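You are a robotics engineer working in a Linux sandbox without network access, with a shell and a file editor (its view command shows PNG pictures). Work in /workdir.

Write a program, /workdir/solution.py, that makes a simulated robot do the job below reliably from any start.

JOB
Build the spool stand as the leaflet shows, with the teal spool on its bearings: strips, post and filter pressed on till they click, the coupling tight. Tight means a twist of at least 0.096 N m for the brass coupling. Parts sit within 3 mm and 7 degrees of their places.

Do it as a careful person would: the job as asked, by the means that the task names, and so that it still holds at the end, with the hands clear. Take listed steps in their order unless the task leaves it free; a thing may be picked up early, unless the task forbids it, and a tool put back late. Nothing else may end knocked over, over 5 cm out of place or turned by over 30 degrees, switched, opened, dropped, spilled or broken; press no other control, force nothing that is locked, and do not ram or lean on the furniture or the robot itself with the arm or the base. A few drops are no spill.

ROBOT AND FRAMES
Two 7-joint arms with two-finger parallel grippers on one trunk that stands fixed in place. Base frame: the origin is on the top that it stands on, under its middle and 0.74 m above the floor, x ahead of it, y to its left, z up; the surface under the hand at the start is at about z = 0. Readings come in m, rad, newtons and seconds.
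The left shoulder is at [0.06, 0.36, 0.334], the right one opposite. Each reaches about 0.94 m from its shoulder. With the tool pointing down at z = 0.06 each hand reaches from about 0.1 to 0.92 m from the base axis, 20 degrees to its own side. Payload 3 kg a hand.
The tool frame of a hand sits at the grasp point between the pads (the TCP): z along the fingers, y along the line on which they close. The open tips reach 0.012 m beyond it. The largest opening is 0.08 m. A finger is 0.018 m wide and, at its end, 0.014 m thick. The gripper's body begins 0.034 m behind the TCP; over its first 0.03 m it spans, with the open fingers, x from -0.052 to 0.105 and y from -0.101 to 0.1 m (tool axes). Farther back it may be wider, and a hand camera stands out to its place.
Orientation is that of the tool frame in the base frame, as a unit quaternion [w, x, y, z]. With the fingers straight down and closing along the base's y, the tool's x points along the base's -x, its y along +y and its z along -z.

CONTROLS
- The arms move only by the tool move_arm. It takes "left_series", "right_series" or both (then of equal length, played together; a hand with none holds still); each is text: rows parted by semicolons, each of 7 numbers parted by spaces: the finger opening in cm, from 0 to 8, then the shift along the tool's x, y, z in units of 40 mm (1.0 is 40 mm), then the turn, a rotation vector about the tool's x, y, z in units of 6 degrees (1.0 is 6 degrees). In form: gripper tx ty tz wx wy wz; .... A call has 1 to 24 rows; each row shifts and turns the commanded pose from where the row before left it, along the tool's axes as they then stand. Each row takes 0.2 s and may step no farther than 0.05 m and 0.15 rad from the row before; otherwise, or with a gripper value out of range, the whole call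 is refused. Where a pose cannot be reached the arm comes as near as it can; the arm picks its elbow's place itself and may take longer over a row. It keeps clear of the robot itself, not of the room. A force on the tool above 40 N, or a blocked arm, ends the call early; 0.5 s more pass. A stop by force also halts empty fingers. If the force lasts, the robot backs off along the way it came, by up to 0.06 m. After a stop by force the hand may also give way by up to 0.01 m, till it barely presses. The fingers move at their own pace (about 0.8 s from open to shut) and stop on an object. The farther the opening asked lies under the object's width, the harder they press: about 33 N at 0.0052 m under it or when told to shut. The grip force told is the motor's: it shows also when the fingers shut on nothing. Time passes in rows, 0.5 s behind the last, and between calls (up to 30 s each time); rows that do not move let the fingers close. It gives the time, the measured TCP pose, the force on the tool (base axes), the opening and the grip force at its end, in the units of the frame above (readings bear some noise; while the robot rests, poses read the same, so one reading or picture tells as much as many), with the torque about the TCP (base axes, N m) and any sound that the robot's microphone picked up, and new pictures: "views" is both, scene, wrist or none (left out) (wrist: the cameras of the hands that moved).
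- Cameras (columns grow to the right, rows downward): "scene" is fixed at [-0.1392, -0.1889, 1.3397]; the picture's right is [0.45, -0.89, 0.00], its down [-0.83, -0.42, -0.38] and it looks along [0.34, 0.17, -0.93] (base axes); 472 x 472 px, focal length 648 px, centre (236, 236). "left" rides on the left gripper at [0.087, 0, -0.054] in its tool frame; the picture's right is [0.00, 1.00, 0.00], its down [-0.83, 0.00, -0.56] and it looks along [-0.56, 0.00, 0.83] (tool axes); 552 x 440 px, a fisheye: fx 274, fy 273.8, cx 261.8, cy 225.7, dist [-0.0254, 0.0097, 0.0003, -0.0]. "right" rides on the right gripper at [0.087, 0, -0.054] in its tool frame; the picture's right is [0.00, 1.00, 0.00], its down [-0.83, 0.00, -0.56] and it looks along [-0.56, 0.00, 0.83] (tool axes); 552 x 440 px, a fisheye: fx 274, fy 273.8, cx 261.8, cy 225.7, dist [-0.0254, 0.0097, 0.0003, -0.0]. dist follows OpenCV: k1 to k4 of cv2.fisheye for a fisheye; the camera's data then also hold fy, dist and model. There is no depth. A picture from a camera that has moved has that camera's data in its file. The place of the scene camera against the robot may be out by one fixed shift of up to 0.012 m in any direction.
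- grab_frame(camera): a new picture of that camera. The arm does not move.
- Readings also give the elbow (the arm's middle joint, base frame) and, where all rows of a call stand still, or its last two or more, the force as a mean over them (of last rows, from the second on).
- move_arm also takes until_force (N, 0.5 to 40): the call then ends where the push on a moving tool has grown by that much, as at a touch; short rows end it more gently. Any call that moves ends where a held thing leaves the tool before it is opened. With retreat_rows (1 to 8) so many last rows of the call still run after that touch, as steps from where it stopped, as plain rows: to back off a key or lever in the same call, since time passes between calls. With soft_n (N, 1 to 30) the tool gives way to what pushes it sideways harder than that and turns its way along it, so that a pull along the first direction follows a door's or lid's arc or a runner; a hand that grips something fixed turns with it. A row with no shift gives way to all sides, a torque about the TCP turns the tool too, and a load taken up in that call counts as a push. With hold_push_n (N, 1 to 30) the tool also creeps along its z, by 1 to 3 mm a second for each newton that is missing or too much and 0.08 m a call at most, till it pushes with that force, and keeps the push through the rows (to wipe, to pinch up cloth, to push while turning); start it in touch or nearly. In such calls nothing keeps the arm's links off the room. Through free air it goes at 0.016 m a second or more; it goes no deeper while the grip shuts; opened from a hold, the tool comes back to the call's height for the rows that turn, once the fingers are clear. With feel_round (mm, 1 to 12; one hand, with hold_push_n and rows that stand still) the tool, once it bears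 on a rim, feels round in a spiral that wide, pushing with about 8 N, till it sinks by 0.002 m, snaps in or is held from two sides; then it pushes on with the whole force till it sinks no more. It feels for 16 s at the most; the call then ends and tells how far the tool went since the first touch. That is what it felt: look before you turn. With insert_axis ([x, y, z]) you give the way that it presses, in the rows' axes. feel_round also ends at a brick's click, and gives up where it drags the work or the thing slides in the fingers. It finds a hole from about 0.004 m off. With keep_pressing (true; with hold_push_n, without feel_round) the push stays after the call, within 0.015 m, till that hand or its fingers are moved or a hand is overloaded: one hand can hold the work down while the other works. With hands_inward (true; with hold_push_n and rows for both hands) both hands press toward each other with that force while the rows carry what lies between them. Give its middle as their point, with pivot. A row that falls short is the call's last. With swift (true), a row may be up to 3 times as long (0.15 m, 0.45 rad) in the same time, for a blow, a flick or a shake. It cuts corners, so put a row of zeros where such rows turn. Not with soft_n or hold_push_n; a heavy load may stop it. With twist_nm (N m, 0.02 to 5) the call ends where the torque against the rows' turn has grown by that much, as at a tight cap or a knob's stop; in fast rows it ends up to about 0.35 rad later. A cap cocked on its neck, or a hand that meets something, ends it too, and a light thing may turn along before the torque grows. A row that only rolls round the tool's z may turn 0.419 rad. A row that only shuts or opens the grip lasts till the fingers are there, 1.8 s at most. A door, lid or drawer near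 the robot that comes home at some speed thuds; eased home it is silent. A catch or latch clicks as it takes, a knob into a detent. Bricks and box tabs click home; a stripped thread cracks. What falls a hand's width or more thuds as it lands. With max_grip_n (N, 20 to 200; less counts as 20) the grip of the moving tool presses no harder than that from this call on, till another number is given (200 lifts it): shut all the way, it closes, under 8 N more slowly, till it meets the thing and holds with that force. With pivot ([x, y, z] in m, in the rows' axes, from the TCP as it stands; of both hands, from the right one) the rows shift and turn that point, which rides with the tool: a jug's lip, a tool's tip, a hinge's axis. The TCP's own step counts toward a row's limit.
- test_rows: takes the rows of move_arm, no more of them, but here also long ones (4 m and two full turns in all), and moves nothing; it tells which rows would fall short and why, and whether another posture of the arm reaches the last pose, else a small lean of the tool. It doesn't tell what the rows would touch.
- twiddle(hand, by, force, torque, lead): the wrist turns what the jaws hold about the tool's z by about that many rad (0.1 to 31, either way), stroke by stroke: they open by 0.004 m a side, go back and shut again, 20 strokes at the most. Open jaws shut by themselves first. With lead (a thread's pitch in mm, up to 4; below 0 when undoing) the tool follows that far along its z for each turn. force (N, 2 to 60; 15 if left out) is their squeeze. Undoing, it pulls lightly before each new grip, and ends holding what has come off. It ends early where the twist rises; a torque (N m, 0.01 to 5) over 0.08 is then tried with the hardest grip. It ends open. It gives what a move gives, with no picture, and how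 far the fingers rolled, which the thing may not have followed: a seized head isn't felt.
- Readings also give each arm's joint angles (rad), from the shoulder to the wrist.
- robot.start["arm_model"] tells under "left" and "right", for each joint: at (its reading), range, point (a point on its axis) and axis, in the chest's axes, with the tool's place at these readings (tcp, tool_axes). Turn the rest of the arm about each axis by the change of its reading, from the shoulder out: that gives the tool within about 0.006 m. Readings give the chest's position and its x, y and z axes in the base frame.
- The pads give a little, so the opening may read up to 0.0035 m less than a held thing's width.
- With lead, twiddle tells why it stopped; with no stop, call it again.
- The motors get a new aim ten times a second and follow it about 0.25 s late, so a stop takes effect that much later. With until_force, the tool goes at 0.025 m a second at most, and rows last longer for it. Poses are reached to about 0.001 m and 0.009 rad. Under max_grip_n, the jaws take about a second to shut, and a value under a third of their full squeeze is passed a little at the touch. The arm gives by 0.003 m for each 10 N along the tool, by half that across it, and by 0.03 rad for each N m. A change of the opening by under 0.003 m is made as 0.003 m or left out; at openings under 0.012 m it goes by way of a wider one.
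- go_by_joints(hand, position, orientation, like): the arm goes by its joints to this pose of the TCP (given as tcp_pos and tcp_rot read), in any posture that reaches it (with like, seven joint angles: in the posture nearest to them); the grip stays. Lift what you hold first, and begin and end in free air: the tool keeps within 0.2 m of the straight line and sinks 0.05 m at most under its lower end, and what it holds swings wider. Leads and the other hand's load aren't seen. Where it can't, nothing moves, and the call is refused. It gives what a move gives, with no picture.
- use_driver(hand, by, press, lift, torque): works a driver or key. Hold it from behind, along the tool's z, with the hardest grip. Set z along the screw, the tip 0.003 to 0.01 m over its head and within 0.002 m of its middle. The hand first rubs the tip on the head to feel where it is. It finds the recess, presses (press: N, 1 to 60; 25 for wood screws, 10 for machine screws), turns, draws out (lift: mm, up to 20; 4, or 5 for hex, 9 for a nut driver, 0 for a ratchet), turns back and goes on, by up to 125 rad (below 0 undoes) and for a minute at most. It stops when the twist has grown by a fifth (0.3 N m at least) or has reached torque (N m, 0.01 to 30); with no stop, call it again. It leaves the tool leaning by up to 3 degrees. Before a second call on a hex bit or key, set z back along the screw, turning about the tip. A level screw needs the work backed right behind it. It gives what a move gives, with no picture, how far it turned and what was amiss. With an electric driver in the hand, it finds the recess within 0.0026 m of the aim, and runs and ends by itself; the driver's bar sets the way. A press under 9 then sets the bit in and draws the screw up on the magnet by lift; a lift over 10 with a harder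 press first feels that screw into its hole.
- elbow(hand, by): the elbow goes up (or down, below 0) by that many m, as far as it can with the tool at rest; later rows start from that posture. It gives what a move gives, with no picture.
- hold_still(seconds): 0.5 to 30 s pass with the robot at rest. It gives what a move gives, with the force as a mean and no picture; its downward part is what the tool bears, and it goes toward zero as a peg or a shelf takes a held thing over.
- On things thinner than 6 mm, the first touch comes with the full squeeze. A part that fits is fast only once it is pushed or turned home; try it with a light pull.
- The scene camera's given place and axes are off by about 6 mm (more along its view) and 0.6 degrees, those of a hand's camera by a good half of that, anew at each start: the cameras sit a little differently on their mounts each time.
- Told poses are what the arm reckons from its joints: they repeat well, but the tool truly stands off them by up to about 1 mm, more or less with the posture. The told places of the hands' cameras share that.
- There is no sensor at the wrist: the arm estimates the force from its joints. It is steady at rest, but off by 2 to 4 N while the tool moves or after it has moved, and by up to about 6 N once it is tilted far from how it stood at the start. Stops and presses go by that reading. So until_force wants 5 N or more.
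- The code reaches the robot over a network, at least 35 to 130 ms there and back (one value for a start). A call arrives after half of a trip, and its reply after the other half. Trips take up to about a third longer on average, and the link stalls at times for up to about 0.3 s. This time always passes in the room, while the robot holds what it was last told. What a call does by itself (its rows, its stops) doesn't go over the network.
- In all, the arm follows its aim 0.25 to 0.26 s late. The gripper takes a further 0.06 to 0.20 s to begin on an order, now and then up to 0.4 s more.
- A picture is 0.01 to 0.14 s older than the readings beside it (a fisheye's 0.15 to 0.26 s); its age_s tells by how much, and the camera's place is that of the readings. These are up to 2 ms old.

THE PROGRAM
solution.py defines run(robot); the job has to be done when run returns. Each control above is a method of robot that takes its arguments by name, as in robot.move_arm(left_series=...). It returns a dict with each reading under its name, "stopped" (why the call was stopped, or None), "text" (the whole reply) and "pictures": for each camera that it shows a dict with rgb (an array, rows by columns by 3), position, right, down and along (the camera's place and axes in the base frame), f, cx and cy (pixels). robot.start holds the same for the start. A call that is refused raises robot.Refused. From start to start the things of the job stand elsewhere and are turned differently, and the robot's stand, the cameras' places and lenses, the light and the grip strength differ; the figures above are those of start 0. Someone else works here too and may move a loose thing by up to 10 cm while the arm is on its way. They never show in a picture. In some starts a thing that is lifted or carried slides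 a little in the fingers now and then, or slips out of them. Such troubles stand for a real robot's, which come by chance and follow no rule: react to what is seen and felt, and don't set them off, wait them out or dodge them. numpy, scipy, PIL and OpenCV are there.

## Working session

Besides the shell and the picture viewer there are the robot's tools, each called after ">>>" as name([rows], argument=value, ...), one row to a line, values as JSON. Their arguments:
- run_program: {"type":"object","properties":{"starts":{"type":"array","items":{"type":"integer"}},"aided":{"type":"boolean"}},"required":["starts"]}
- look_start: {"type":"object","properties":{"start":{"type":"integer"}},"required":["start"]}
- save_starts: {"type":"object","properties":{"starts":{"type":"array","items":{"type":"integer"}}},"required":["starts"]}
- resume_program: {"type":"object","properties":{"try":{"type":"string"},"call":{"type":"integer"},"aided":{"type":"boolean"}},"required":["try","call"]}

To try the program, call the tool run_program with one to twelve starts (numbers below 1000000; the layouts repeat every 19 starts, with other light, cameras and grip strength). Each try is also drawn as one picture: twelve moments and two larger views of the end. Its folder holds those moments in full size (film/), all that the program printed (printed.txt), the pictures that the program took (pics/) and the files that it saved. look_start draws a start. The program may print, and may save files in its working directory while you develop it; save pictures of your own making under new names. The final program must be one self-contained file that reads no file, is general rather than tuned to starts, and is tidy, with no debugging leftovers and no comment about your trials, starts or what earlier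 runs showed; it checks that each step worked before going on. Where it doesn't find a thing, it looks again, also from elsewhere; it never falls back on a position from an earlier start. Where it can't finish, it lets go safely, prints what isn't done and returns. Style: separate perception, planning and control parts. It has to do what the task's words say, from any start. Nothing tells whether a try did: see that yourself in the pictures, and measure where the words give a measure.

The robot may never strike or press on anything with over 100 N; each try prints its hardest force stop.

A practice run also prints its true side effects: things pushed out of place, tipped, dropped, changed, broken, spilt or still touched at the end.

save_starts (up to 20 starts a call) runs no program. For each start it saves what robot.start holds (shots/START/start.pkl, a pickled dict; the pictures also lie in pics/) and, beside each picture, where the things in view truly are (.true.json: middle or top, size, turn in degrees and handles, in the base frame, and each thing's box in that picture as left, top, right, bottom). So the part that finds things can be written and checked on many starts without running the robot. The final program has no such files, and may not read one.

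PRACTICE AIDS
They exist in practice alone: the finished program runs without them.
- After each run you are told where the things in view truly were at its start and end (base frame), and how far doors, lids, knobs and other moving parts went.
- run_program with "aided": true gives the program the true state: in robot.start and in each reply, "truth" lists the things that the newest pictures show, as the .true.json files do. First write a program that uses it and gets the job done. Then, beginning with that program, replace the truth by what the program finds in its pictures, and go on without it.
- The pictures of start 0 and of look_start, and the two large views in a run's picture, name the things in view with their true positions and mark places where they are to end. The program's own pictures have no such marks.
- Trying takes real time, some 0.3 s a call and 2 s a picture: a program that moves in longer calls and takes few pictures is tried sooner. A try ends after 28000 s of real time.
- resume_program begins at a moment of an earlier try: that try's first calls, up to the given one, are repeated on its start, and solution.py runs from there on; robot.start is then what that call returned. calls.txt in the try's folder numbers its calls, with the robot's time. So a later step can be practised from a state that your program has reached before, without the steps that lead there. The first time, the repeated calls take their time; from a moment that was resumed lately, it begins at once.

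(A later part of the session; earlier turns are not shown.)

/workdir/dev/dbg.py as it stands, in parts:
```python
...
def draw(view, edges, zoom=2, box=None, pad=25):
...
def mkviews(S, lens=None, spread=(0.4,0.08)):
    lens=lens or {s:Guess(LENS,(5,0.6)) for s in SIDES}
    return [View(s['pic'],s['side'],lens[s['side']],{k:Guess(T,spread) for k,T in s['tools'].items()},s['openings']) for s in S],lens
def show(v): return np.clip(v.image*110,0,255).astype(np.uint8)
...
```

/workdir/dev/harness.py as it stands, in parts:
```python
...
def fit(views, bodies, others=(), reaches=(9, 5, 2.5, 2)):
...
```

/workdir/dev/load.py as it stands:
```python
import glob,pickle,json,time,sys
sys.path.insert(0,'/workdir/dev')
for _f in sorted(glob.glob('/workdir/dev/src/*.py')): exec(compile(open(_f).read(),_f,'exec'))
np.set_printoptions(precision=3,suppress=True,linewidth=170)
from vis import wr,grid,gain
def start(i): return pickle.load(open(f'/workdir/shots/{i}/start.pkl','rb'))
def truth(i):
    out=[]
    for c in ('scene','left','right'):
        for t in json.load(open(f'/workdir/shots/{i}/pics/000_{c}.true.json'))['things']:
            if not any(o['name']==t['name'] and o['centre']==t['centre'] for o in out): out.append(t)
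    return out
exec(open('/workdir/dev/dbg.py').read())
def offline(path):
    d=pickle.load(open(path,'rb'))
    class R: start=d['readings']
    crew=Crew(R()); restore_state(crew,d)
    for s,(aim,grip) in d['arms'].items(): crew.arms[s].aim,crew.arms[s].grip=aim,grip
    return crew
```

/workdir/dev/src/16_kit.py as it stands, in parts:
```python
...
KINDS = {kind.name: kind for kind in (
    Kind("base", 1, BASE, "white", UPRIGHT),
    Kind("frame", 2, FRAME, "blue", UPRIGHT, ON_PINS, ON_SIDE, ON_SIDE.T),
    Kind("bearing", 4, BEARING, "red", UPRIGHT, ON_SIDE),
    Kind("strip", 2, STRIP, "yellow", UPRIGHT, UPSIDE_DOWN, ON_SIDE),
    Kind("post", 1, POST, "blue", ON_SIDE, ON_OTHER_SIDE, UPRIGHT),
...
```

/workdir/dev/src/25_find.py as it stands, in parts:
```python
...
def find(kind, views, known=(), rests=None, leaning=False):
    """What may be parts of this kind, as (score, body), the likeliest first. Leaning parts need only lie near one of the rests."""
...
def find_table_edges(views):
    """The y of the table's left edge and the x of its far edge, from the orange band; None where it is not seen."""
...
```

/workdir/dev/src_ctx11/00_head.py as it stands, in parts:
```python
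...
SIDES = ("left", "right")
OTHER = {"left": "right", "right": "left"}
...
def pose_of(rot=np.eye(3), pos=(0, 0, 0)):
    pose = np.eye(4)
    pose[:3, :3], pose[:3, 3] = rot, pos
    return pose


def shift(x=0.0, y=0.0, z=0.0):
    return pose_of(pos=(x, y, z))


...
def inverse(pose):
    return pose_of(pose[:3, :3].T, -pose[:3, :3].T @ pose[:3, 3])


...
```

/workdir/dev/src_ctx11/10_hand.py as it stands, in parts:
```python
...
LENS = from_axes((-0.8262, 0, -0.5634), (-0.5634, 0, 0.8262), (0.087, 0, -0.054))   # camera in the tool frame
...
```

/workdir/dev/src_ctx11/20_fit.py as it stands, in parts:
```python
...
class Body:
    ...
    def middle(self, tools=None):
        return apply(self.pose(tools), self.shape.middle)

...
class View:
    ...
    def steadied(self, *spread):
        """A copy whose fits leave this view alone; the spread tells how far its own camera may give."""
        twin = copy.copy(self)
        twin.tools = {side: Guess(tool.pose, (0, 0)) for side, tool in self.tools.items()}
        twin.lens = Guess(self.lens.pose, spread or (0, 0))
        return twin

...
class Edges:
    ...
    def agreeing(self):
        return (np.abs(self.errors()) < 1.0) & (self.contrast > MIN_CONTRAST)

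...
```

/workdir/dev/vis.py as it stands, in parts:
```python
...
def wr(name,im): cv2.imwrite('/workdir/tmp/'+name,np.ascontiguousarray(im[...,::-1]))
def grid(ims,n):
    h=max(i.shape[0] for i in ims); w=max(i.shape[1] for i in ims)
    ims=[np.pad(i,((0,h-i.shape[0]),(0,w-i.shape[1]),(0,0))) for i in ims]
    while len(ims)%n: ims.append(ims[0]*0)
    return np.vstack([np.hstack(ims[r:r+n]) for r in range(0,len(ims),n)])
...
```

```bash
cd /workdir; cat dev/src/30_cell.py dev/src/25_find.py
```

```text
# ======================================================================================
# What is known of the room and the things in it
# ======================================================================================

TABLE = Boxes.spans((-400, 1200, -1500, 1500, -100, 0))
CAMERA_POLE = Boxes.spans((-60, 48, -48, 48, 0, 70), (-150, 55, -45, 45, 70, 130), (-250, 20, -120, 45, 130, 1300))
AIR = np.array([(0.03, -1, 0), (1, 1, 0.58)])           # two corners of the space in which the hands move

# What stays behind when a part is taken, in the part's axes: the spool's chock, and a piece of the bearings' holder.
STANDS = {"spool": Boxes.spans((-54, 54, -84, -61, -38, 38)), "bearing": Boxes.spans((-22, 22, -22, 22, -14.5, -4))}

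# How far seated parts may be off their places, and the point about which a frame leans in its slot.
PLAY = {"frame": (0.2, 0.25, 0.2, 0.25, 1.5, 0.3), "bearing": (0.1, 0.1, 1.5, 1, 1, 0), "post": (0.2, 0.3),
        "coupling": (0.2, 0.2, 0.6, 0.3, 0.3, 8)}
FRAME_FOOT = np.array([0, -30, PLATE / 2]) * MM


class Part(Body):
    """A body of the kit; while a hand holds it, with its grasp, and with the pick and the pose that it was taken from."""

    def __init__(self, kind, pose, leans=False):
        self.kind, self.name, self.grasp, self.origin = kind, kind.name, None, None
        self.spread = LEANING if leans else LYING       # of its place while it lies about
        super().__init__(kind.shape, pose, self.spread)

    def hand_to(self, carrier, pose, *spread):
        self.carrier, self.place = carrier, Guess(pose, spread)

    def boxes(self):
        return self.shape.boxes.moved(self.pose())


class Cell:
    """The fixed obstacles and the parts."""

    def __init__(self, hands):
        """Till the survey has told more, only the air between and above the hands counts as free."""
        self.left_edge = max(hands["left"][1, 3] + 0.125, 0.49)
        self.far_edge = max(hand[0, 3] for hand in hands.values()) + 0.07
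        self.fixtures = Boxes.spans((100, 1200, -1500, 1500, 0, 190))
        self.stands = {}        # the chock and the holder, by the parts that were found on them
        self.open_air = AIR     # the space low over the open table, in which parts are carried
        self.parts = []
        self.fitted = {}        # the part of each step that is on its seat
        self.done = set()       # the steps whose part is also fast, as far as it has to be
        self.hints = []         # places near which lost parts may be
        self.workplace = None   # the pose of the base that was last found good for the work

    @property
    def base(self):
        return self.of_kind("base")[0]

    def with_parts(self, parts):
        """A cell like this one with only those parts in it."""
        twin = copy.copy(self)
        twin.parts, twin.fitted = parts, {step: part for step, part in self.fitted.items() if part in parts}
        return twin

    def movables(self):
        """The parts that may be moved out of the way."""
        return [part for part in self.lying() if part not in self.stands]

    def enter(self, kind, pose, leans=False):
        part = Part(kind, pose, leans)
        self.parts.append(part)
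        if kind.name == "spool" or kind.name == "bearing" and abs(pose[2, 3] - kind.rests[0][2, 3]) < 1.6 * MM and not leans:
            self.stands[part] = STANDS[kind.name].moved(pose)
        return part

    def seat(self, part, seat, spin=UPRIGHT):
        pivot = FRAME_FOOT * (part.name == "frame")
        part.carrier, part.place = seat.carrier, Guess(seat.pose @ spin, PLAY.get(part.name, (0, 0)), pivot)
        self.fitted[seat.step] = part

    def lose(self, part, near):
        """Forgets a part that is not where it was thought to be, and all that sat on it."""
        for other in [other for other in self.parts if other.carrier is part]:
            self.lose(other, near)
        self.parts.remove(part)
        if not part.origin:
            self.stands.pop(part, None)
        self.fitted = {step: other for step, other in self.fitted.items() if other is not part}
        self.done &= set(self.fitted)
        self.hints.append(np.array([near[0], near[1], 0]))

    def next_step(self):
        return next((step for step in STEPS if step not in self.done), None)

    def missing(self):
        return [kind for kind in KINDS.values() if len(self.of_kind(kind.name)) < kind.count]

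    def of_kind(self, name):
        return [part for part in self.parts if part.name == name]

    def held_by(self, side):
        return next((part for part in self.parts if part.carrier == side), None)

    def carried(self):
        return self.held_by("left") or self.held_by("right")

    def lying(self, *names):
        """The parts on the table: all but the base, or those with these names."""
        return [part for part in self.parts if part.carrier is None and (part.name in names if names else part.name != "base")]

    def standing(self):
        return [part for part in self.parts if part.carrier not in SIDES]

    def landmarks(self):
        """The parts that are fast on the base and tell its place well."""
        return [part for step, part in self.fitted.items() if step in self.done and part.name in ("frame", "bearing", "post")]

    def rails(self):
        """The frames in the base with what sits on them."""
        return [part for part in self.fitted.values() if part.name in ("frame", "bearing", "strip")]

    def room(self):
        walls = Boxes.spans((-400, 1200, self.left_edge / MM + 5, 2000, 0, 1500), (self.far_edge / MM + 5, 2000, -1500, 1500, 0, 1500))
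        return sum(self.stands.values(), CAMERA_POLE + walls + self.fixtures)

    def obstacles(self, without=(), table=TABLE):
        return sum((part.boxes() for part in self.standing() if part not in without), table + self.room())

    def may_lie(self, body):
        """Whether a body could lie where it is: on the table or the base, and clear of the fixtures and the other parts."""
        middle, bottom = body.middle(), apply(body.pose(), body.shape.corners)[:, 2].min()
        others = [part for part in self.standing() if part.name != "base" or middle[2] < BASE_TOP * MM]
        boxes = sum((part.boxes() for part in others), self.fixtures + CAMERA_POLE)
        afloat = bottom > 12.5 * MM and self.base.boxes().distances(middle[None] * (1, 1, 0)).min() > 0
        within = -0.1 < middle[0] < self.far_edge and middle[1] < self.left_edge and bottom > -4 * MM
        double = any(np.linalg.norm(middle - other.middle()) < 0.02 for other in self.standing() if other.shape is body.shape)
        return within and not afloat and not double and boxes.distances(middle[None]).min() > 3 * MM

    def may_have_gone(self, part):
        """Whether a part is loose, or sits on the stand without being fast or held by another."""
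        steps = {one: step for step, one in self.fitted.items()}
        if part not in steps or steps[part] not in self.done:
            return part.name != "base"
        follower = {"frame": ("bearing", *steps[part][1:], 1), "bearing": ("strip", *steps[part][1:2])}.get(part.name)
        return bool(follower) and follower not in self.fitted


def furnish(cell, views, far_views):
    """Enters the walls, the leaflet, the base and the spool into the cell."""
    left_edge, far_edge = find_table_edges(views + far_views)
    bases, spools = (find(KINDS[name], views) for name in ("base", "spool"))
    if None in (left_edge, far_edge) or not bases or bases[0][0] < 0.6 or not spools or spools[0][0] < 0.5:
        raise Trouble("the table's edges, the base or the spool are not in sight")
    base, spool = bases[0][1], spools[0][1]
    score, leaflet = find_leaflet(views, far_edge, base.middle()[1])
    if score < 0.4:
        raise Trouble("the leaflet is not in sight")
    # To the right of the spool lie the things of another job, with a leaflet of their own.
    corner = apply(leaflet.pose(), (0.21, 0, 0))
    other_leaflet = Boxes.spans((0, 900, 0, 297, -200, 2)).moved(shift(*corner) @ turn(z=-np.pi / 2) @ turn(x=LEAFLET_SLOPE))
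    other_things = Boxes.spans((250, 600, -1200, spool.middle()[1] / MM - 75, 0, 45))
    cell.left_edge, cell.far_edge = left_edge, far_edge
    cell.fixtures = LEAFLET.boxes.moved(leaflet.pose()) + other_leaflet + other_things
    cell.open_air = np.array([(0.16, spool.middle()[1] + 0.06, 0), (leaflet.pose()[0, 3] - 0.02, left_edge - 0.08, 0.3)])
    cell.enter(KINDS["base"], base.pose())
    cell.enter(KINDS["spool"], label_first(views, spool))


def label_first(views, spool):
    """The spool's pose with its axis towards its label."""
    return spool.pose() @ turn(y=np.pi * (label_side(views, spool) < 0))


def find_loose(cell, kind, views):
    """Enters the missing parts of this kind that the views show lying in their usual way."""
    for score, body in find(kind, views, cell.standing()):
        if score > 0.3 and kind in cell.missing() and cell.may_lie(body):
            cell.enter(kind, body.pose())


def find_strays(cell, kind, views, place):
    """Enters missing parts that lie near the place, in whatever way; those farther off are noted for a closer look."""
    rests = kind.rests + [shift(z=BASE_TOP * MM) @ kind.resting(attitude) for attitude in kind.attitudes]
    found = [(score, body) for score, body in find(kind, views, cell.standing(), rests) if cell.may_lie(body)]
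    if not found or found[0][0] < 0.88:
        found += find(kind, views, cell.standing(), [kind.resting(turn(x=k * np.pi / 6)) for k in range(12)], leaning=True)
    for score, body in sorted(found, key=lambda one: -one[0]):
        if score > 0.2 and kind in cell.missing() and cell.may_lie(body):
            if np.linalg.norm((body.middle() - place)[:2]) > 0.08:
                return cell.hints.append(body.middle() * (1, 1, 0))
            pose = label_first(views, body) if kind.name == "spool" else body.pose()
            cell.enter(kind, pose, leans=body.place.spread[3] > DEG or score < 0.45)


def seek_on_seat(cell, views, part):
    """Seeks a part on its seat and on the way there; gives the agreement (None if it is hidden) and how it stands off the seat."""
    seated, found = part.place, []
    for height in np.array([0, 4, 8, 12]) * MM:
        part.place = Guess(shift(z=height) @ seated.prior, (2, 3))
        edges = fit(views, [part], cell.parts)
        part.place.prior = seated.prior
        found += [(agreement(edges, part) - 10 * height, part.place.offset())] * in_sight(edges, part)
        if not found or found[-1][0] > 0.7:
            break
    part.place = seated
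    return max(found, key=lambda one: one[0], default=(None, np.zeros(6)))


def find_on_seat(cell, seat, views):
    """Enters a missing part if the views show it on its seat."""
    trial = cell.with_parts(cell.parts + [Part(KINDS[seat.name], UPRIGHT)])
    trial.seat(trial.parts[-1], seat)
    if (seek_on_seat(trial, views, trial.parts[-1])[0] or 0) > 0.6:
        cell.parts, cell.fitted = trial.parts, trial.fitted


def follow_base(cell, views):
    """Corrects the base's place if the views show it well."""
    base, known = cell.base.doubt(*LYING), cell.base.pose()
    edges = track(views, [base, *cell.landmarks()], cell.parts, {base: NUDGED})
    if agreement(edges, base, 100) < 0.5:
        found = find(KINDS["base"], views) if in_sight(edges, base, 100) else []
        base.hand_to(None, next((body.pose() for score, body in found if score > 0.5), known), *LYING)


def has_gone(cell, part, views):
    if part.carrier:
        score, _ = seek_on_seat(cell, views, part)
        return score is not None and score < 0.2
    edges = fit(views, [part.doubt(*part.spread)], cell.parts, (5, 3, 2))
    return in_sight(edges, part, 24) and agreement(edges, part) < 0.45


def revise(cell, views, place):
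    """Brings the cell up to date by views of a place: where the base is, which parts are gone, and which turn up."""
    views = [view.steadied(0.7, 0.1) for view in views]
    follow_base(cell, views)
    for part in cell.standing():
        near = part in cell.parts and np.linalg.norm((part.middle() - place)[:2]) < 0.13
        if near and cell.may_have_gone(part) and has_gone(cell, part, views):
            cell.lose(part, part.middle())
    step = cell.next_step()
    if step and step not in cell.fitted and KINDS[step[0]] in cell.missing():
        find_on_seat(cell, seat_of(cell, step), views)
    for kind in cell.missing():
        find_strays(cell, kind, views, place)


# ======================================================================================
# Perception: finding things
# ======================================================================================

LYING = (6, 6, 0.5, 0.1, 0.1, 8)                # the spread of a thing on the table
RESTING = (0.7, 0.7, 0.4, 0.05, 0.05, 0.4)      # of one that has just been seen from nearly the same place
NUDGED = (15, 15, 0.5, 0.1, 0.1, 10)            # of one that has been pushed
LEANING = (8, 8, 6, 9, 9, 9)                    # and of one that leans on another


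def patches(view, colour, known):
    """The pixels of each patch of that colour, without those of the known bodies that have it."""
    taken = np.zeros(view.size[::-1], np.uint8)
    for body in known:
        points = apply(body.pose(view.tools), body.shape.points)
        if colour in [COLOURS[index] for index in body.shape.piece_colours if index >= 0] and view.shows(points).any():
            cv2.fillConvexPoly(taken, cv2.convexHull(view.project(points).round().astype(np.int32)), 1)
    for mask in view.masks(colour):
        mask = mask & ~cv2.dilate(taken, np.ones((5, 5)))
        _, labels, stats, _ = cv2.connectedComponentsWithStats(cv2.morphologyEx(mask, cv2.MORPH_CLOSE, np.ones((3, 3))))
        for label in np.nonzero(stats[1:, cv2.CC_STAT_AREA] >= 20)[0] + 1:
            x, y, width, depth, area = stats[label]
            yield np.argwhere(labels[y:y + depth, x:x + width] == label)[::1 + area // 600, ::-1] + (x, y)


def blobs(view, kind, rest, known):
    """Patches of the kind's colour and size: for each, its points on the level of the part's upper half."""
    corners = apply(rest, kind.shape.corners)
    size = np.ptp(corners, axis=0)
    height = corners[:, 2].min() + 0.7 * size[2]
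    for pixels in patches(view, kind.colour, known):
        points = view.on_level(pixels, height)
        if np.linalg.norm(points.mean(0)[:2] - view.camera[:2, 3]) < 1.3 * (view.camera[2, 3] - height):
            _, sides, _ = cv2.minAreaRect(points[:, :2].astype(np.float32))
            slack = 0.6 * size[2] + 6 * MM
            if all(0.55 * wanted < seen < 1.15 * wanted + slack for seen, wanted in zip(sorted(sides), sorted(size[:2]))):
                yield points


def covered(view, body, points):
    """The share of the points that lie, as the camera sees them, on the body."""
    local = inverse(body.pose(view.tools))
    return np.isfinite(body.shape.hits(apply(local, view.camera[:3, 3]), apply(local, points)).min(1)).mean()


def poses_on_blob(kind, rest, points):
    """First guesses of how a part lies whose patch has these points."""
    centre, sides, angle = cv2.minAreaRect(points[:, :2].astype(np.float32))
    size = np.ptp(apply(rest, kind.shape.corners), axis=0)[:2]
    yaw = angle * DEG + (np.argmax(sides) - np.argmax(size)) * np.pi / 2
    turns = 2 if size.max() > 1.8 * size.min() and kind.name != "spool" else 1 if np.ptp(size) < 0.1 * MM else 8
    return [shift(*centre) @ turn(z=yaw + k * 2 * np.pi / turns) @ rest for k in range(turns)]


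def candidates(kind, views, rest, known):
    """Bodies that lie so and match a patch in one view, each with that view and the patch's points."""
    seen = [(view, points) for view in map(View.steadied, views) for points in blobs(view, kind, rest, known)]
    tried = []
    for view, points in sorted(seen, key=lambda one: np.linalg.norm(one[1].mean(0) - one[0].camera[:3, 3])):
        if sum(np.linalg.norm(points.mean(0) - middle) < 0.6 * kind.shape.radius for middle in tried) >= 2:
            continue
        tried.append(points.mean(0))
        span = kind.shape.radius / np.linalg.norm(points.mean(0) - view.camera[:3, 3]) * view.focal[0]
        trials = []
        for pose in poses_on_blob(kind, rest, points):
            body = Body(kind.shape, pose, (10, 10, 0.5, 0.1, 0.1, 20))
            edges = fit([view], [body], known, np.clip(span * np.array([0.3, 0.2, 0.1, 0.03]), 2, 16))
            trials.append((agreement(edges, body) + covered(view, body, points), body))
        trials = [body for score, body in sorted(trials, key=lambda trial: -trial[0]) if score > 1.15]
        other_way_round = [body for body in trials if apart(body.pose(), trials[0].pose())[1] > 2.6]
        yield from ((body, view, points) for body in trials[:1] + other_way_round[:1])


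def find(kind, views, known=(), rests=None, leaning=False):
    """What may be parts of this kind, as (score, body), the likeliest first. Leaning parts need only lie near one of the rests."""
    found = []
    for rest in rests or kind.rests[:1]:
        for body, view, points in candidates(kind, views, rest, known):
            cameras = [other.steadied(0.7, 0.1) if rests else other.steadied(3, 0.4) for other in views]
            edges = fit(cameras, [body.doubt(*LEANING) if leaning else body], known, (14, 10, 7) * leaning + (4, 2.5, 2))
            found.append((agreement(edges, body) + covered(view, body, points) / 2 - 0.5 - 0.1 * leaning, body))
    return sorted(found, key=lambda one: -one[0])


def turn_round(views, body, others):
    """Turns a lying body over, or end for end, if the views bear that out much better; tells whether they do."""
    views, middle, others = [view.steadied() for view in views], body.shape.middle, [one for one in others if one is not body]
    twin = Body(body.shape, body.pose() @ shift(*middle) @ UPSIDE_DOWN @ shift(*-middle), NUDGED)
    marks = [np.concatenate([e.agreeing() for e in fit(views, [one], others, reaches)] + [np.zeros(1)])
             for one, reaches in ((body, (2,)), (twin, (36, 24, 16, 10, 6, 3, 2)))]
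    before, after = ((2 * agreeing - 1).sum() / max(map(len, marks)) for agreeing in marks)
    if after > before + 0.2:
        body.place = twin.place
    return body.place is twin.place


def label_side(views, spool):
    """Whether the spool's label is on the face towards which its axis points (1) or on the other (-1)."""
    best, side = 0, 1
    for view, face in itertools.product(views, (1, -1)):
        points = apply(spool.pose(), layers(ring(36), 28 * face, ring(44), 28 * face, ring(52), 28 * face) * MM)
        facing = face * unit(view.camera[:3, 3] - spool.middle()) @ spool.pose()[:3, 2] * view.shows(points).mean() ** 4
        if facing > best:
            bright = view.sample(view.brightness, view.project(points)[None]) > 0.6
            best, side = facing, face if bright.mean() > 0.06 else -face
    return side


def find_table_edges(views):
    """The y of the table's left edge and the x of its far edge, from the orange band; None where it is not seen."""
    points = []
    for view in views:
        mask = view.masks("orange")[0].astype(np.uint8)
        thin = mask & ~cv2.dilate(cv2.morphologyEx(mask, cv2.MORPH_OPEN, np.ones((9, 9))), np.ones((5, 5)))
        points.append(view.on_level(np.argwhere(thin)[:, ::-1], 0)[:, :2])
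    points = np.vstack(points)
    edges = []
    for axis, least in ((1, 0.42), (0, 0.6)):
        kept = points[(points[:, axis] > least) & (np.abs(points) < 1.3).all(1)]
        places = np.arange(least, 1.3, 0.004)
        lengths = [len(np.unique((kept[np.abs(kept[:, axis] - place) < 0.008, 1 - axis] / 0.01).round())) for place in places]
        near = kept[np.abs(kept[:, axis] - places[np.argmax(lengths)]) < 0.012, axis]
        edges.append(np.median(near) if max(lengths) >= 12 else None)
    return edges


def find_leaflet(views, far_edge, beside):
    """The leaning leaflet that stands before the far edge, within 0.25 m of that y; as (score, body)."""
    attitude = turn(z=-np.pi / 2) @ turn(x=LEAFLET_SLOPE)
    places = np.array([(x, y, 0) for x in far_edge - np.arange(0.17, 0.28, 0.006) for y in beside + np.arange(-0.25, 0.25, 0.008)])
    low = LEAFLET.points[:, 1] < 0.15
    points = apply(attitude, LEAFLET.points[low]) + places[:, None]
    outward = 0.008 * LEAFLET.others[low] @ attitude[:3, :3].T
    scores = np.zeros(len(places))
    for view in views:
        inner, outer = (view.sample(view.key("white") + 2 * view.key("brass"), view.project(points + s * outward)) for s in (-1, 1))
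        scores += (np.clip(inner - outer, -0.2, 0.4) * view.shows(points.reshape(-1, 3)).reshape(inner.shape)).sum(1)
    body = Body(LEAFLET, shift(*places[np.argmax(scores)]) @ attitude, (10, 10, 0.5, 0.1, 0.1, 4))
    return agreement(fit([view.steadied(2, 0.3) for view in views], [body], (), (10, 6, 4, 2)), body), body
```

```bash
cd /workdir; export OMP_NUM_THREADS=1 OPENBLAS_NUM_THREADS=1; ls runs/073_start23/pics | head -24; sed -n 1,14p runs/073_start23/log.txt | cut -c1-120; cat dev/t_find.py | head -40; cat dev/dbg.py | head -70
```

```text
000_left.json
000_left.png
000_right.json
000_right.png
000_scene.json
000_scene.png
002_left.json
002_left.png
003_right.json
003_right.png
007_right.json
007_right.png
010_left.json
010_left.png
014_left.json
014_left.png
017_right.json
017_right.png
026_left.json
026_left.png
027_right.json
027_right.png
030_right.json
030_right.png
[0] >> take_stock
[4]   t=4.5 move r [ 399.9 -364.8  320.2] F [ 1.6 -1.2  1. ] w80.0 g0   
[7]   t=7.4 move l [399.7 110.3 320.8] F [ 0.5 -1.  -0.2] w80.0 g0   
[10]   t=11.3 move l [400.7 328.9 320.7] F [0.5 0.4 1.4] w80.0 g0   
[13]   t=14.6 move r [ 399.8 -155.   320. ] F [-2.  -2.6  2.5] w80.0 g0   
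[15] TROUBLE the table's edges, the base or the spool are not in sight @ furnish:912<take_stock:2266
[16]   t=21.3 go_b l [560.7 138.2 278.4] F [ 0.1 -0.6  0.8] w80.0 g0   
[17]   t=22.2 go_b l [567.8 153.1 274.8] F [-0.6  0.6  0.7] w80.0 g0   
[18]   t=23.0 move l [567.6 152.7 275. ] F [-0.6  0.6  0.8] w80.0 g0   
[19]   t=24.8 go_b r [ 532.1 -335.8  319.1] F [ 0.8 -1.9  0.2] w80.0 g0   
[20]   t=25.6 move r [ 532.1 -335.6  319.2] F [ 0.7 -1.9  0.1] w80.0 g0   
[20] >> take_stock
[24]   t=28.8 move r [ 364.5 -365.5  295.2] F [ 0.8 -2.4  0. ] w80.0 g0   
[27]   t=31.9 move l [410.1 110.3 297.8] F [ 0.9 -0.1  0.5] w80.0 g0   
exec(open('dev/load.py').read())
NAMES={'base':'stand base','frame':'side frame','bearing':'ball bearing','strip':'strip','post':'post','coupling':'coupling','filter':'filter','spool':'filament'}
for i in map(int,sys.argv[1:]):
    S=pickle.load(open(f'data/survey{i}.pkl','rb')); V,_=mkviews(S); T=truth(i); t0=time.time()
    cell=Cell(S[0]['tools']); furnish(cell,V[2:],V[:2])
    for n in ('frame','strip','post','bearing','filter','coupling'): find_loose(cell,KINDS[n],V[2:])
    old=cell_of(i); out=[]
    for p in cell.parts:
        d,a=min((np.linalg.norm(p.middle()-o.middle()),min(apart(p.pose()@s,o.pose())[1] for s in HANDLING[p.name].symmetries)) for o in old.of_kind(p.name))
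        if d>3*MM or a>8*DEG and p.name!='bearing': out.append(f"{p.name} {d/MM:.0f}mm {a/DEG:.0f}deg")
    print(i,'missing',[k.name for k in cell.missing()],*out,f"{time.time()-t0:.0f}s")
def told_lens(pic, tool):
    return inverse(tool) @ pose_of(np.stack([pic['right'],pic['down'],pic['along']],1), pic['position'])
def draw(view, edges, zoom=2, box=None, pad=25):
    im=np.clip(view.image*110,0,255).astype(np.uint8)
    es=[e for e in edges if e.view is view]
    if box is None and es:
        P=np.vstack([view.project(e.points()) for e in es]); lo=np.maximum(P.min(0)-pad,0).astype(int); hi=np.minimum(P.max(0)+pad,view.size).astype(int)
    elif box is None: lo,hi=np.zeros(2,int),view.size
    else: lo,hi=np.array(box[:2]),np.array(box[2:])
    if zoom>20: zoom=zoom/max(hi-lo)
    im=cv2.resize(im[lo[1]:hi[1],lo[0]:hi[0]],None,fx=zoom,fy=zoom,interpolation=cv2.INTER_CUBIC)
    for e in es:
        P=view.project(e.points()); ok=e.agreeing()
        for p,f,o,c in zip(P,e.found,ok,e.contrast):
            a=((p-lo+.5)*zoom-.5); b=((f-lo+.5)*zoom-.5)
            if c>MIN_CONTRAST: cv2.line(im,tuple((a*16).astype(int)),tuple((b*16).astype(int)),(255,255,0),1,cv2.LINE_AA,4)
            cv2.circle(im,tuple((a*16).astype(int)),18,(0,255,0) if o else (255,0,0),-1,cv2.LINE_AA,4)
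    return im
def pp(T): return f"[{T[0,3]/MM:7.2f} {T[1,3]/MM:7.2f} {T[2,3]/MM:7.2f}] r{np.round(rotvec(T)/DEG,2)}"
def off(g): o=g.offset(); return f"{np.round(o[:3]/MM,2)}mm {np.round(o[3:]/DEG,2)}deg"
def mkviews(S, lens=None, spread=(0.4,0.08)):
    lens=lens or {s:Guess(LENS,(5,0.6)) for s in SIDES}
    return [View(s['pic'],s['side'],lens[s['side']],{k:Guess(T,spread) for k,T in s['tools'].items()},s['openings']) for s in S],lens
def show(v): return np.clip(v.image*110,0,255).astype(np.uint8)
def cell_of(i):
    d=pickle.load(open('/workdir/data/cells.pkl','rb'))[i]
    c=Cell({'left':np.eye(4)}); c.left_edge,c.far_edge,c.fixtures=d['le'],d['fe'],Boxes(*d['fx']); [c.enter(KINDS[k],T if k!='spool' or T[1,2]<0 else T@turn(y=np.pi)) for k,T in d['parts']]
    set_air(c); return c
def set_air(c):
    sp=[P for b in c.stands.values() for P,h in zip(b.poses,b.halves) if h[0]>.04]
    if sp: c.open_air=np.array([(0.16,sp[0][1,3]+0.06,0),(apply(c.fixtures.poses[0],c.fixtures.halves[0]*(0,-1,1))[0]-0.02,c.left_edge-0.08,0.3)])
def all_grasps(p): h = HANDLING[p.name]; return h.holds + h.picks + h.spares + h.slides
def restore_state(crew, d):
    c = crew.cell
    if 'rng' in d: crew.rng = pickle.loads(d['rng'])
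    c.left_edge, c.far_edge, c.fixtures = d['le'], d['fe'], Boxes(*d['fx'])
    c.parts = [Part(KINDS[k], T) for k, _, T, _ in d['parts']]
    for p, (_, car, T, sp) in zip(c.parts, d['parts']):
        p.carrier = c.parts[car] if isinstance(car, int) else car; p.place.spread = sp
    if 'fitted' in d:
        c.fitted = {k: c.parts[i] for k, i in d['fitted'].items()}; c.stands = {c.parts[i] if i is not None else k: Boxes(P, h) for k, (i, P, h) in enumerate(d['stands2'])} if 'stands2' in d else {0: Boxes(*d['stands'])}; [setattr(p, 'spread', LEANING) for p, l in zip(c.parts, d.get('leans', ())) if l]; c.hints = d['hints']; c.workplace = d.get('workplace')
        for p, g, pr in zip(c.parts, d['grasps'], d['priors']):
            p.grasp = None if g is None else all_grasps(p)[g]; p.place.prior = pr
        for k, p in c.fitted.items():
            keep = p.place.pose; prior = p.place.prior; c.seat(p, seat_of(c, k)); p.place.pose = keep
            if p.name != 'frame': p.place.prior = prior
    set_air(c)
    if 'done' in d:
        import types
        c.done = d['done']; crew.troubles = d['troubles']
        for p, o in zip(c.parts, d['origins']): p.origin = o and (types.SimpleNamespace(side=o[0], grasp=all_grasps(p)[o[1]]), o[2])
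        for s, w in d['ways'].items() if hasattr(crew, 'arms') else (): crew.arms[s].way_out = w
    for s, (T, sp) in d['lenses'].items(): crew.lenses[s] = Guess(T, (0, 0)); crew.lenses[s].spread = sp
def load_views(path, spread=(0.4,0.08)):
    d = pickle.load(open(path, 'rb'))
    class C: pass
    crew = C(); crew.cell = Cell({'left': np.eye(4)}); crew.lenses = {}
    restore_state(crew, d['state'])
    return crew, mkviews(d['S'], crew.lenses, spread)[0]
```

```bash
cd /workdir; cat dev/src/20_fit.py
```

```text
# ======================================================================================
# Perception: fitting shapes to pictures
# ======================================================================================

MIN_CONTRAST = 0.06     # the least step of a key that counts as an edge, in units of the table's brightness
BRIGHTNESS_KEYS = [COLOURS.index("white"), COLOURS.index("black")]
# For each colour: its hue, how far the hue may differ, and the least saturation.
HUES = {"blue": (-134, 16, 0.33), "yellow": (46, 10, 0.42), "pink": (-9, 12, 0.35), "brass": (41, 13, 0.33),
        "red": (4, 16, 0.14), "teal": (175, 16, 0.3), "orange": (30, 10, 0.3)}


class Guess:
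    """A pose that a fit may shift, and turn about its pivot; the spread (mm and degrees, in its carrier's axes) tells how readily."""

    def __init__(self, pose, spread, pivot=(0, 0, 0)):
        self.pose, self.prior, self.pivot = pose, pose, pivot
        self.spread = np.maximum(np.repeat(spread, 6 // len(spread)) * np.repeat([MM, DEG], 3), 1e-7)

    def offset(self):
        return np.r_[apply(self.pose - self.prior, self.pivot), rotvec(self.pose[:3, :3] @ self.prior[:3, :3].T)]

    def change(self, step):
        pivot = apply(self.pose, self.pivot)
        self.pose = shift(*pivot + step[:3]) @ turn(*step[3:]) @ shift(*-pivot) @ self.pose


def chained(chain):
    """The poses in the base frame of guesses that each ride on the one before."""
    return list(itertools.accumulate((guess.pose for guess in chain), np.matmul))


class Body:
    """A thing with its place: on the table (no carrier), on another body, or in the hand of that side."""

    def __init__(self, shape, pose, spread=(0, 0), carrier=None):
        self.shape, self.carrier, self.place = shape, carrier, Guess(pose, spread)

    def chain(self, tools):
        if isinstance(self.carrier, Body):
            return self.carrier.chain(tools) + [self.place]
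        return ([tools[self.carrier]] if self.carrier else []) + [self.place]

    def belongs_to(self, other):
        """Whether this is the other body or rides on it."""
        return self is other or isinstance(self.carrier, Body) and self.carrier.belongs_to(other)

    def pose(self, tools=None):
        return chained(self.chain(tools))[-1]

    def middle(self, tools=None):
        return apply(self.pose(tools), self.shape.middle)

    def doubt(self, *spread):
        """Frees the place for the next fit."""
        self.place = Guess(self.place.pose, spread)
        return self


class View:
    """A picture of a hand's camera, with the places of both hands at that moment."""

    def __init__(self, picture, side, lens, tools, openings):
        self.side, self.lens, self.tools, self.openings = side, lens, tools, openings
        self.centre = np.array([picture["cx"], picture["cy"]])
        self.focal = np.array([picture["f"], picture["fy"]])
        self.distortion = np.r_[picture["dist"][::-1], 1]
        self.image = self.balanced(picture["rgb"])
        self.size = np.array(self.image.shape[1::-1])
        self.keyed = {}
        red, green, blue = cv2.GaussianBlur(self.image, (0, 0), 0.8).transpose(2, 0, 1)
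        top, least = np.max([red, green, blue], 0), np.min([red, green, blue], 0)
        self.hue = np.degrees(np.arctan2(np.sqrt(3) * (green - blue), 2 * red - green - blue))
        self.saturation, self.brightness = (top - least) / (top + 0.15), (red + green + blue) / 3

    @staticmethod
    def balanced(rgb):
        """The picture scaled so that its commonest grey, the table's, is one in each colour."""
        image = np.asarray(rgb, np.float32)
        sample = cv2.blur(image, (5, 5))[20:340:6, 70:-70:6].reshape(-1, 3) + 1
        tint = sample / sample.mean(1, keepdims=True)
        grey = np.ones(3)
        for width in (0.3, 0.15, 0.08):
            grey = np.median(tint[np.argsort(np.abs(tint - grey).max(1))[:int(len(tint) * (0.3 + width))]], 0)
        return image / (grey * np.median(sample.mean(1))).astype(np.float32)

    def steadied(self, *spread):
        """A copy whose fits leave this view alone; the spread tells how far its own camera may give."""
        twin = copy.copy(self)
        twin.tools = {side: Guess(tool.pose, (0, 0)) for side, tool in self.tools.items()}
        twin.lens = Guess(self.lens.pose, spread or (0, 0))
        return twin

    def key(self, colour):
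        if colour not in self.keyed:
            self.keyed[colour] = self.image @ np.array(KEYS[colour], np.float32)
        return self.keyed[colour]

    def masks(self, colour):
        """The pixels of that colour, by one or more thresholds."""
        if colour == "white":
            return [(self.brightness > level) & (self.saturation < 0.3) for level in (1.15, 1.35, 1.6)]
        hue, width, saturation = HUES[colour]
        return [(np.abs((self.hue - hue + 180) % 360 - 180) < width) & (self.saturation > saturation)]

    @property
    def chain(self):
        return [self.tools[self.side], self.lens]

    @property
    def camera(self):
        return self.tools[self.side].pose @ self.lens.pose

    def project(self, points):
        local = apply(inverse(self.camera), points)
        radius = np.hypot(local[..., 0], local[..., 1]) + 1e-12
        angle = np.arctan2(radius, local[..., 2])
        bent = angle * np.polyval(self.distortion, np.minimum(angle, 1.5) ** 2)
        return self.centre + self.focal * local[..., :2] * (bent / radius)[..., None]

    def on_level(self, pixels, height):
        """Where the rays through the pixels meet the level plane at that height."""
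        flat = (pixels - self.centre) / self.focal
        bent = angle = np.linalg.norm(flat, axis=-1, keepdims=True)
        for _ in range(3):
            angle = bent / np.polyval(self.distortion, angle ** 2)
        rays = np.concatenate([unit(flat) * np.sin(angle), np.cos(angle)], -1) @ self.camera[:3, :3].T
        eye = self.camera[:3, 3]
        return eye + rays * (height - eye[2]) / np.minimum(rays[..., 2:], -1e-3)

    def shows(self, points):
        """Which points lie in the picture and are not hidden by a hand."""
        pixels = self.project(points)
        inside = ((pixels > 4) & (pixels < self.size - 5)).all(1) & (np.linalg.norm(pixels - self.centre, axis=1) < 268)
        for side, tool in self.tools.items():
            boxes = finger_shadows(self.openings[side]) + (GRIPPER.grown(1.5 * MM) if side == self.side else PALM + WRIST)
            inside[inside] = ~boxes.moved(tool.pose).hide(self.camera[:3, 3], points[inside])
        return inside

    def sample(self, image, pixels):
        pixels = pixels.astype(np.float32)
        return cv2.remap(image, pixels[..., 0], pixels[..., 1], cv2.INTER_CUBIC, borderMode=cv2.BORDER_REPLICATE)


class Edges:
    """The edge points of one body that should show in one view, and where the picture has them."""

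    def __init__(self, view, body, scene, reach):
        """scene: all bodies that may hide it or stand behind it; reach: how far to search, in pixels."""
        self.view, self.body = view, body
        shape, pose, eye = body.shape, body.pose(view.tools), view.camera[:3, 3]
        index, outward = shape.edges_seen_from(apply(inverse(pose), eye))
        points, outward = apply(pose, shape.points[index]), outward @ pose[:3, :3].T
        pixel = np.linalg.norm(points - eye, axis=1, keepdims=True) / view.focal[0]
        beside = points + outward * pixel * 2.5
        keep = view.shows(points - outward * pixel * 1.5)
        keep[keep] = view.shows(beside[keep])
        for other in scene if keep.any() else ():
            kept = index[keep]
            local = inverse(other.pose(view.tools))
            own_eye = apply(local, eye)
            behind = other.shape.hits(own_eye, apply(local, beside[keep]))
            if other is body:
                alike = ~shape.is_mark[kept, None] & (np.array(shape.piece_colours) >= 0)
                spoilt = other.shape.hits(own_eye, shape.points[kept]).min(1) < 0.995
            else:
                spoilt = np.minimum(behind + 0.08, other.shape.hits(own_eye, apply(local, (2 * points - beside)[keep]))).min(1) < 1
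                alike = (other.shape.piece_colours == shape.colours[kept, None]) | np.isin(shape.colours[kept, None], BRIGHTNESS_KEYS)
            keep[keep] = ~(spoilt | (alike & np.isfinite(behind)).any(1))
        self.index, points, outward = index[keep], points[keep], outward[keep]
        if not keep.any():
            return
        pixels = view.project(points)
        along = unit(view.project(points + 1e-4 * shape.tangents[self.index] @ pose[:3, :3].T) - pixels)
        normals = along[:, ::-1] * (1, -1)
        self.normals = normals * np.sign((normals * (view.project(points + 1e-4 * outward) - pixels)).sum(1))[:, None]
        offsets, self.contrast = self.search(pixels, along, reach)
        self.found = pixels + self.normals * offsets[:, None]

    def search(self, pixels, along, reach):
        """Along each normal, the place where the colour's key falls most steeply, and by how much it falls."""
        steps = np.arange(-reach - 3, reach + 3.01, 0.5)
        profiles = np.zeros((len(pixels), len(steps)))
        colours = self.body.shape.colours[self.index]
        for colour in np.unique(colours):
            rows = colours == colour
            lines = pixels[rows, None] + self.normals[rows, None] * steps[:, None]
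            image = self.view.key(COLOURS[colour])
            profiles[rows] = np.mean([self.view.sample(image, lines + s * along[rows, None]) for s in (-1, 0, 1)], 0)
        slopes = -ndimage.gaussian_filter1d(profiles, 1.6, axis=1, order=1, mode="nearest") * 6
        peaks = (slopes >= np.roll(slopes, 1, 1)) & (slopes > np.roll(slopes, -1, 1)) & (np.abs(steps) <= reach + 0.5)
        best = np.argmax(peaks * slopes * np.exp(-0.7 * (steps / reach) ** 2), 1).clip(1, len(steps) - 2)
        rows = np.arange(len(best))
        before, at, after = (slopes[rows, best + k] for k in (-1, 0, 1))
        offsets = steps[best] + 0.25 * np.clip((after - before) / (2 * at - before - after + 1e-9), -1, 1)
        return offsets, at * peaks[rows, best]

    def points(self):
        return apply(self.body.pose(self.view.tools), self.body.shape.points[self.index])

    def errors(self):
        return ((self.found - self.view.project(self.points())) * self.normals).sum(1)

    def agreeing(self):
        return (np.abs(self.errors()) < 1.0) & (self.contrast > MIN_CONTRAST)

    def slopes(self):
        """For each guess on which the points' places in the picture hang, how they follow it along their normals."""
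        points = self.points()
        moved = self.view.project(points[:, None] + 1e-5 * np.eye(3)) - self.view.project(points)[:, None]
        gradient = (moved * self.normals[:, None]).sum(2) / 1e-5
        for chain, sign in ((self.body.chain(self.view.tools), 1), (self.view.chain, -1)):
            for guess, pose in zip(chain, chained(chain)):
                axes = pose[:3, :3] @ guess.pose[:3, :3].T
                yield guess, sign * np.hstack([gradient @ axes, np.cross(points - apply(pose, guess.pivot), gradient) @ axes])


def fit(views, bodies, others=(), reaches=(9, 5, 2.5, 2)):
    """Adjusts the bodies, the hands and the lenses till the edges match; gives the edges of the last round."""
    scene = list(bodies) + [body for body in others if body not in bodies]
    for reach in reaches:
        edges = [Edges(view, body, scene, reach) for view in views for body in bodies]
        edges = [e for e in edges if len(e.index)]
        guesses = list({id(g): g for e in edges for g in e.body.chain(e.view.tools) + e.view.chain}.values())
        columns = {id(guess): slice(6 * k, 6 * k + 6) for k, guess in enumerate(guesses)}
        for scale in np.array([0.5, 0.3, 0.2]) * reach if edges else ():
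            spread = np.concatenate([guess.spread for guess in guesses])
            normal, pull = np.eye(len(spread)), -np.concatenate([guess.offset() for guess in guesses]) / spread
            for e in edges:
                errors, jacobian = e.errors(), np.zeros((len(e.index), len(spread)))
                for guess, slopes in e.slopes():
                    jacobian[:, columns[id(guess)]] += slopes * guess.spread
                weights = np.clip(e.contrast / (3 * MIN_CONTRAST) - 0.25, 0, 1) / (1 + (errors / scale) ** 2) ** 2
                weights = weights / max(0.8, 0.4 * reach) ** 2
                normal += jacobian.T @ (jacobian * weights[:, None])
                pull += jacobian.T @ (weights * errors)
            change = np.linalg.solve(normal, pull) * spread
            for guess in guesses:
                guess.change(change[columns[id(guess)]])
    return edges


def agreement(edges, body, least=12):
    """The share of the edge points of the body and its riders that the pictures bear out."""
    marks = np.concatenate([e.agreeing() for e in edges if e.body.belongs_to(body)] + [np.zeros(0)])
    return marks.sum() / max(len(marks), least)


def in_sight(edges, body, least=16):
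    return sum(len(e.index) for e in edges if e.body.belongs_to(body)) >= least


def track(views, bodies, others, spreads):
    """Like fit; but a body of the spreads that is not borne out is sought farther off, within its spread."""
    edges = fit(views, bodies, others)
    for body, spread in spreads.items():
        before, place, group = agreement(edges, body), body.place, [one for one in bodies if one.belongs_to(body)]
        if before < 0.7:
            body.place = Guess(place.prior, spread)
            fit([view.steadied() for view in views], group, others, (36, 24, 16, 10, 6, 3))
            if agreement(fit([view.steadied(0.7, 0.1) for view in views], group, others, (3, 2)), body) < before + 0.05:
                body.place = place
            edges = fit(views, bodies, others)
    return edges
```

```bash
cd /workdir; export OMP_NUM_THREADS=1 OPENBLAS_NUM_THREADS=1; cat >> dev/load.py <<'E'
def run_views(run, names, spread=(0.4, 0.08)):
    """Views from a run's pics folder; the other hand is taken to be far away."""
    from PIL import Image
    S = []
    for n in names:
        j = json.load(open(f'/workdir/runs/{run}/pics/{n}.json')); j['rgb'] = np.array(Image.open(f'/workdir/runs/{run}/pics/{n}.png').convert('RGB'))
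        side = n.split('_')[1]; cam = pose_of(np.stack([j['right'], j['down'], j['along']], 1), j['position'])
        S.append(dict(pic=j, side=side, tools={side: cam @ inverse(LENS), OTHER[side]: shift(-1, 0, 2)}, openings={s: 0.08 for s in SIDES}))
    return mkviews(S, None, spread)[0]
E
cat runs/073_start23/pics/007_right.json | head -c 600; echo; cat > tmp/t1.py <<'E'
exec(open('dev/load.py').read())
names=sorted(os.path.basename(f)[:-4] for f in glob.glob('runs/073_start23/pics/*.png'))[3:9] if (os:=__import__('os')) else 0
V=run_views('073_start23',names)
print(find_table_edges(V))
for n in ('base','spool'): print(n,[(round(s,2),b.middle()) for s,b in find(KINDS[n],V[2:])])
wr('tmp/a.png',grid([v.picture if hasattr(v,'picture') else show(v) for v in V],3))
E
python3 tmp/t1.py
```

```text
{"position": [0.3512, -0.3662, 0.4095], "right": [-0.0027, 1.0, -0.0007], "down": [0.997, 0.0028, 0.0772], "along": [0.0772, -0.0005, -0.997], "f": 274.0, "cx": 261.8, "cy": 225.7, "fy": 273.8, "dist": [-0.0254, 0.0097, 0.0003, -0.0], "model": "fisheye", "age_s": 0.179}
[np.float64(0.5327993151595973), np.float64(0.7382561774586517)]
base [(np.float64(0.99), array([ 0.399, -0.025,  0.007])), (np.float64(0.99), array([ 0.399, -0.025,  0.007])), (np.float64(0.33), array([ 0.398, -0.026,  0.007])), (np.float64(0.33), array([ 0.397, -0.026,  0.007])), (np.float64(0.26), array([0.689, 0.066, 0.007])), (np.float64(0.25), array([ 0.704, -0.139,  0.007])), (np.float64(0.23), array([ 0.633, -0.528,  0.007])), (np.float64(0.2), array([-0.001,  0.323,  0.007])), (np.float64(0.19), array([ 0.64 , -0.149,  0.007])), (np.float64(0.18), array([ 0.629, -0.201,  0.007])), (np.float64(0.16), array([ 0.63 , -0.2  ,  0.007])), (np.float64(0.15), array([ 0.639, -0.15 ,  0.007])), (np.float64(0.15),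 array([ 0.635, -0.536,  0.007]))]
spool [(np.float64(0.31), array([ 0.427, -0.252,  0.084])), (np.float64(0.31), array([ 0.427, -0.252,  0.084])), (np.float64(0.29), array([ 0.434, -0.272,  0.084])), (np.float64(0.29), array([ 0.434, -0.272,  0.084]))]
```

```bash
cd /workdir; export OMP_NUM_THREADS=1 OPENBLAS_NUM_THREADS=1; cat >> tmp/t1.py <<'E'
s,b=find(KINDS['spool'],V[2:])[0]
vs=[v.steadied(3,0.4) for v in V[2:]]
edges=fit(vs,[b],(),(4,2.5,2))
ims=[draw(v,edges,440) for v in vs if any(e.view is v for e in edges)]
print([(e.view.side,len(e.index),e.agreeing().mean().round(2)) for e in edges])
wr('tmp/b.png',grid(ims,3))
E
python3 tmp/t1.py | tail -1
```

```text
[('right', 83, np.float64(0.42)), ('left', 73, np.float64(0.27)), ('left', 18, np.float64(0.61)), ('right', 104, np.float64(0.24))]
```

View /workdir/tmp/b.png

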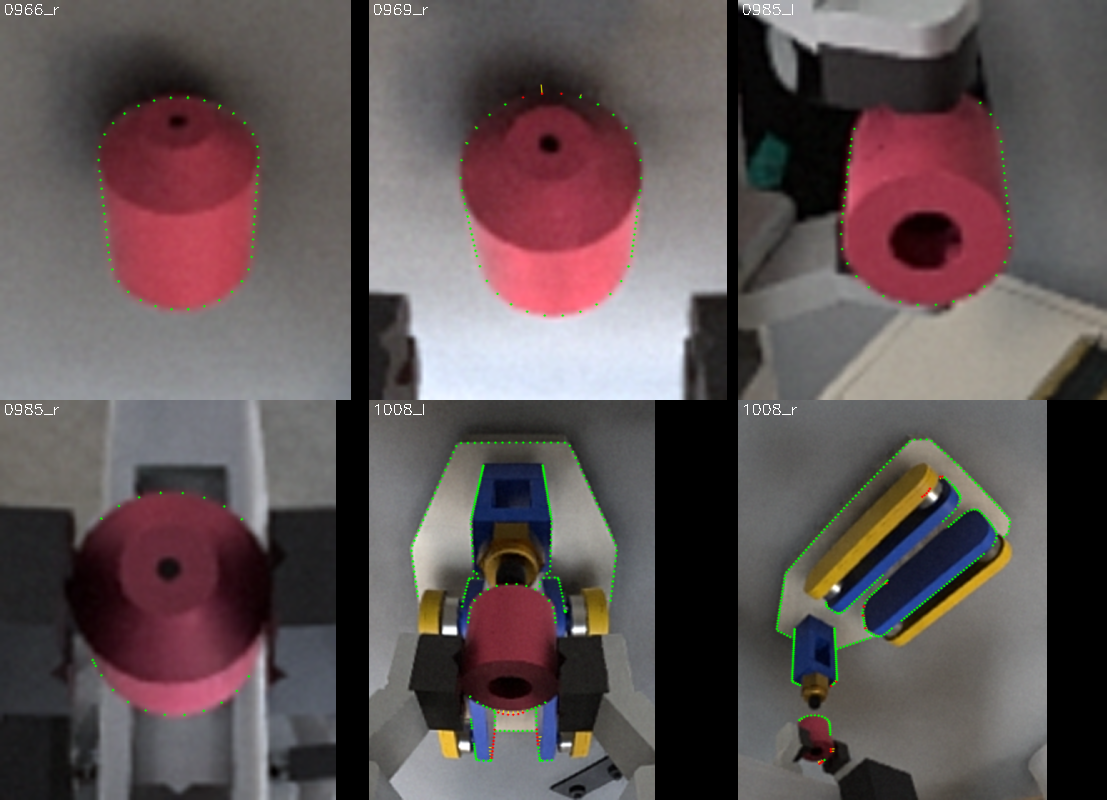

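```bash
cd /workdir; cat dev/vis.py; ls -lt tmp | head -5; ls -lt . | head -5
```

```text
import numpy as np, cv2, pickle, json
def project(pic,P):
    P=np.asarray(P,float)-np.asarray(pic['position'])
    x=P@np.asarray(pic['right']); y=P@np.asarray(pic['down']); z=P@np.asarray(pic['along'])
    if 'dist' in pic:
        r=np.hypot(x,y)+1e-12; t=np.arctan2(r,z); k=pic['dist']; t2=t*t
        td=t*(1+t2*(k[0]+t2*(k[1]+t2*(k[2]+t2*k[3]))))
        return np.stack([pic['cx']+pic['f']*td*x/r,pic['cy']+pic['fy']*td*y/r],-1)
    return np.stack([pic['cx']+pic['f']*x/z,pic['cy']+pic['f']*y/z],-1)
def ortho(pic,origin,ex,ey,w,h,res):
    u=(np.arange(int(w/res))+.5)*res-w/2; v=(np.arange(int(h/res))+.5)*res-h/2
    P=np.asarray(origin)+u[None,:,None]*np.asarray(ex)+v[:,None,None]*np.asarray(ey)
    m=project(pic,P).astype(np.float32)
    return cv2.remap(pic['rgb'],m[...,0],m[...,1],cv2.INTER_CUBIC)
def pin(pic,target,fov_w,size=600,up=None):
    d=np.asarray(target)-pic['position']; L=np.linalg.norm(d); d=d/L
    ex=np.asarray(pic['right']) if up is None else np.cross(d,up)
    ex=ex-d*(ex@d); ex/=np.linalg.norm(ex); ey=np.cross(d,ex)
    return ortho(pic,target,ex,ey,fov_w,fov_w,fov_w/size*0.99999)
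def wr(name,im): cv2.imwrite('/workdir/tmp/'+name,np.ascontiguousarray(im[...,::-1]))
def grid(ims,n):
    h=max(i.shape[0] for i in ims); w=max(i.shape[1] for i in ims)
    ims=[np.pad(i,((0,h-i.shape[0]),(0,w-i.shape[1]),(0,0))) for i in ims]
    while len(ims)%n: ims.append(ims[0]*0)
    return np.vstack([np.hstack(ims[r:r+n]) for r in range(0,len(ims),n)])
def gain(im,p=99):
    im=im.astype(np.float32); return np.clip(im*240/np.percentile(im,p),0,255).astype(np.uint8)
total 11480
-rw-r--r-- 1 agent agent     680 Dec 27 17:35 t1.py
-rw-r--r-- 1 agent agent  711184 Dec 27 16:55 gu_17.pkl
-rw-r--r-- 1 agent agent    2413 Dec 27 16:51 e.py
-rw-r--r-- 1 agent agent     259 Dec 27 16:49 t2.py
total 192
drwxr-xr-x 110 agent agent   4096 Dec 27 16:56 runs
-rw-r--r--   1 agent agent 157441 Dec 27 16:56 solution.py
drwxr-xr-x   2 agent agent   4096 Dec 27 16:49 tmp
drwxr-xr-x   6 agent agent   4096 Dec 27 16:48 dev
```

```bash
cd /workdir; export OMP_NUM_THREADS=1 OPENBLAS_NUM_THREADS=1; sed -i "s#wr('tmp/#wr('#" tmp/t1.py; python3 tmp/t1.py | tail -1
```

```text
[('right', 83, np.float64(0.42)), ('left', 73, np.float64(0.27)), ('left', 18, np.float64(0.61)), ('right', 104, np.float64(0.24))]
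```

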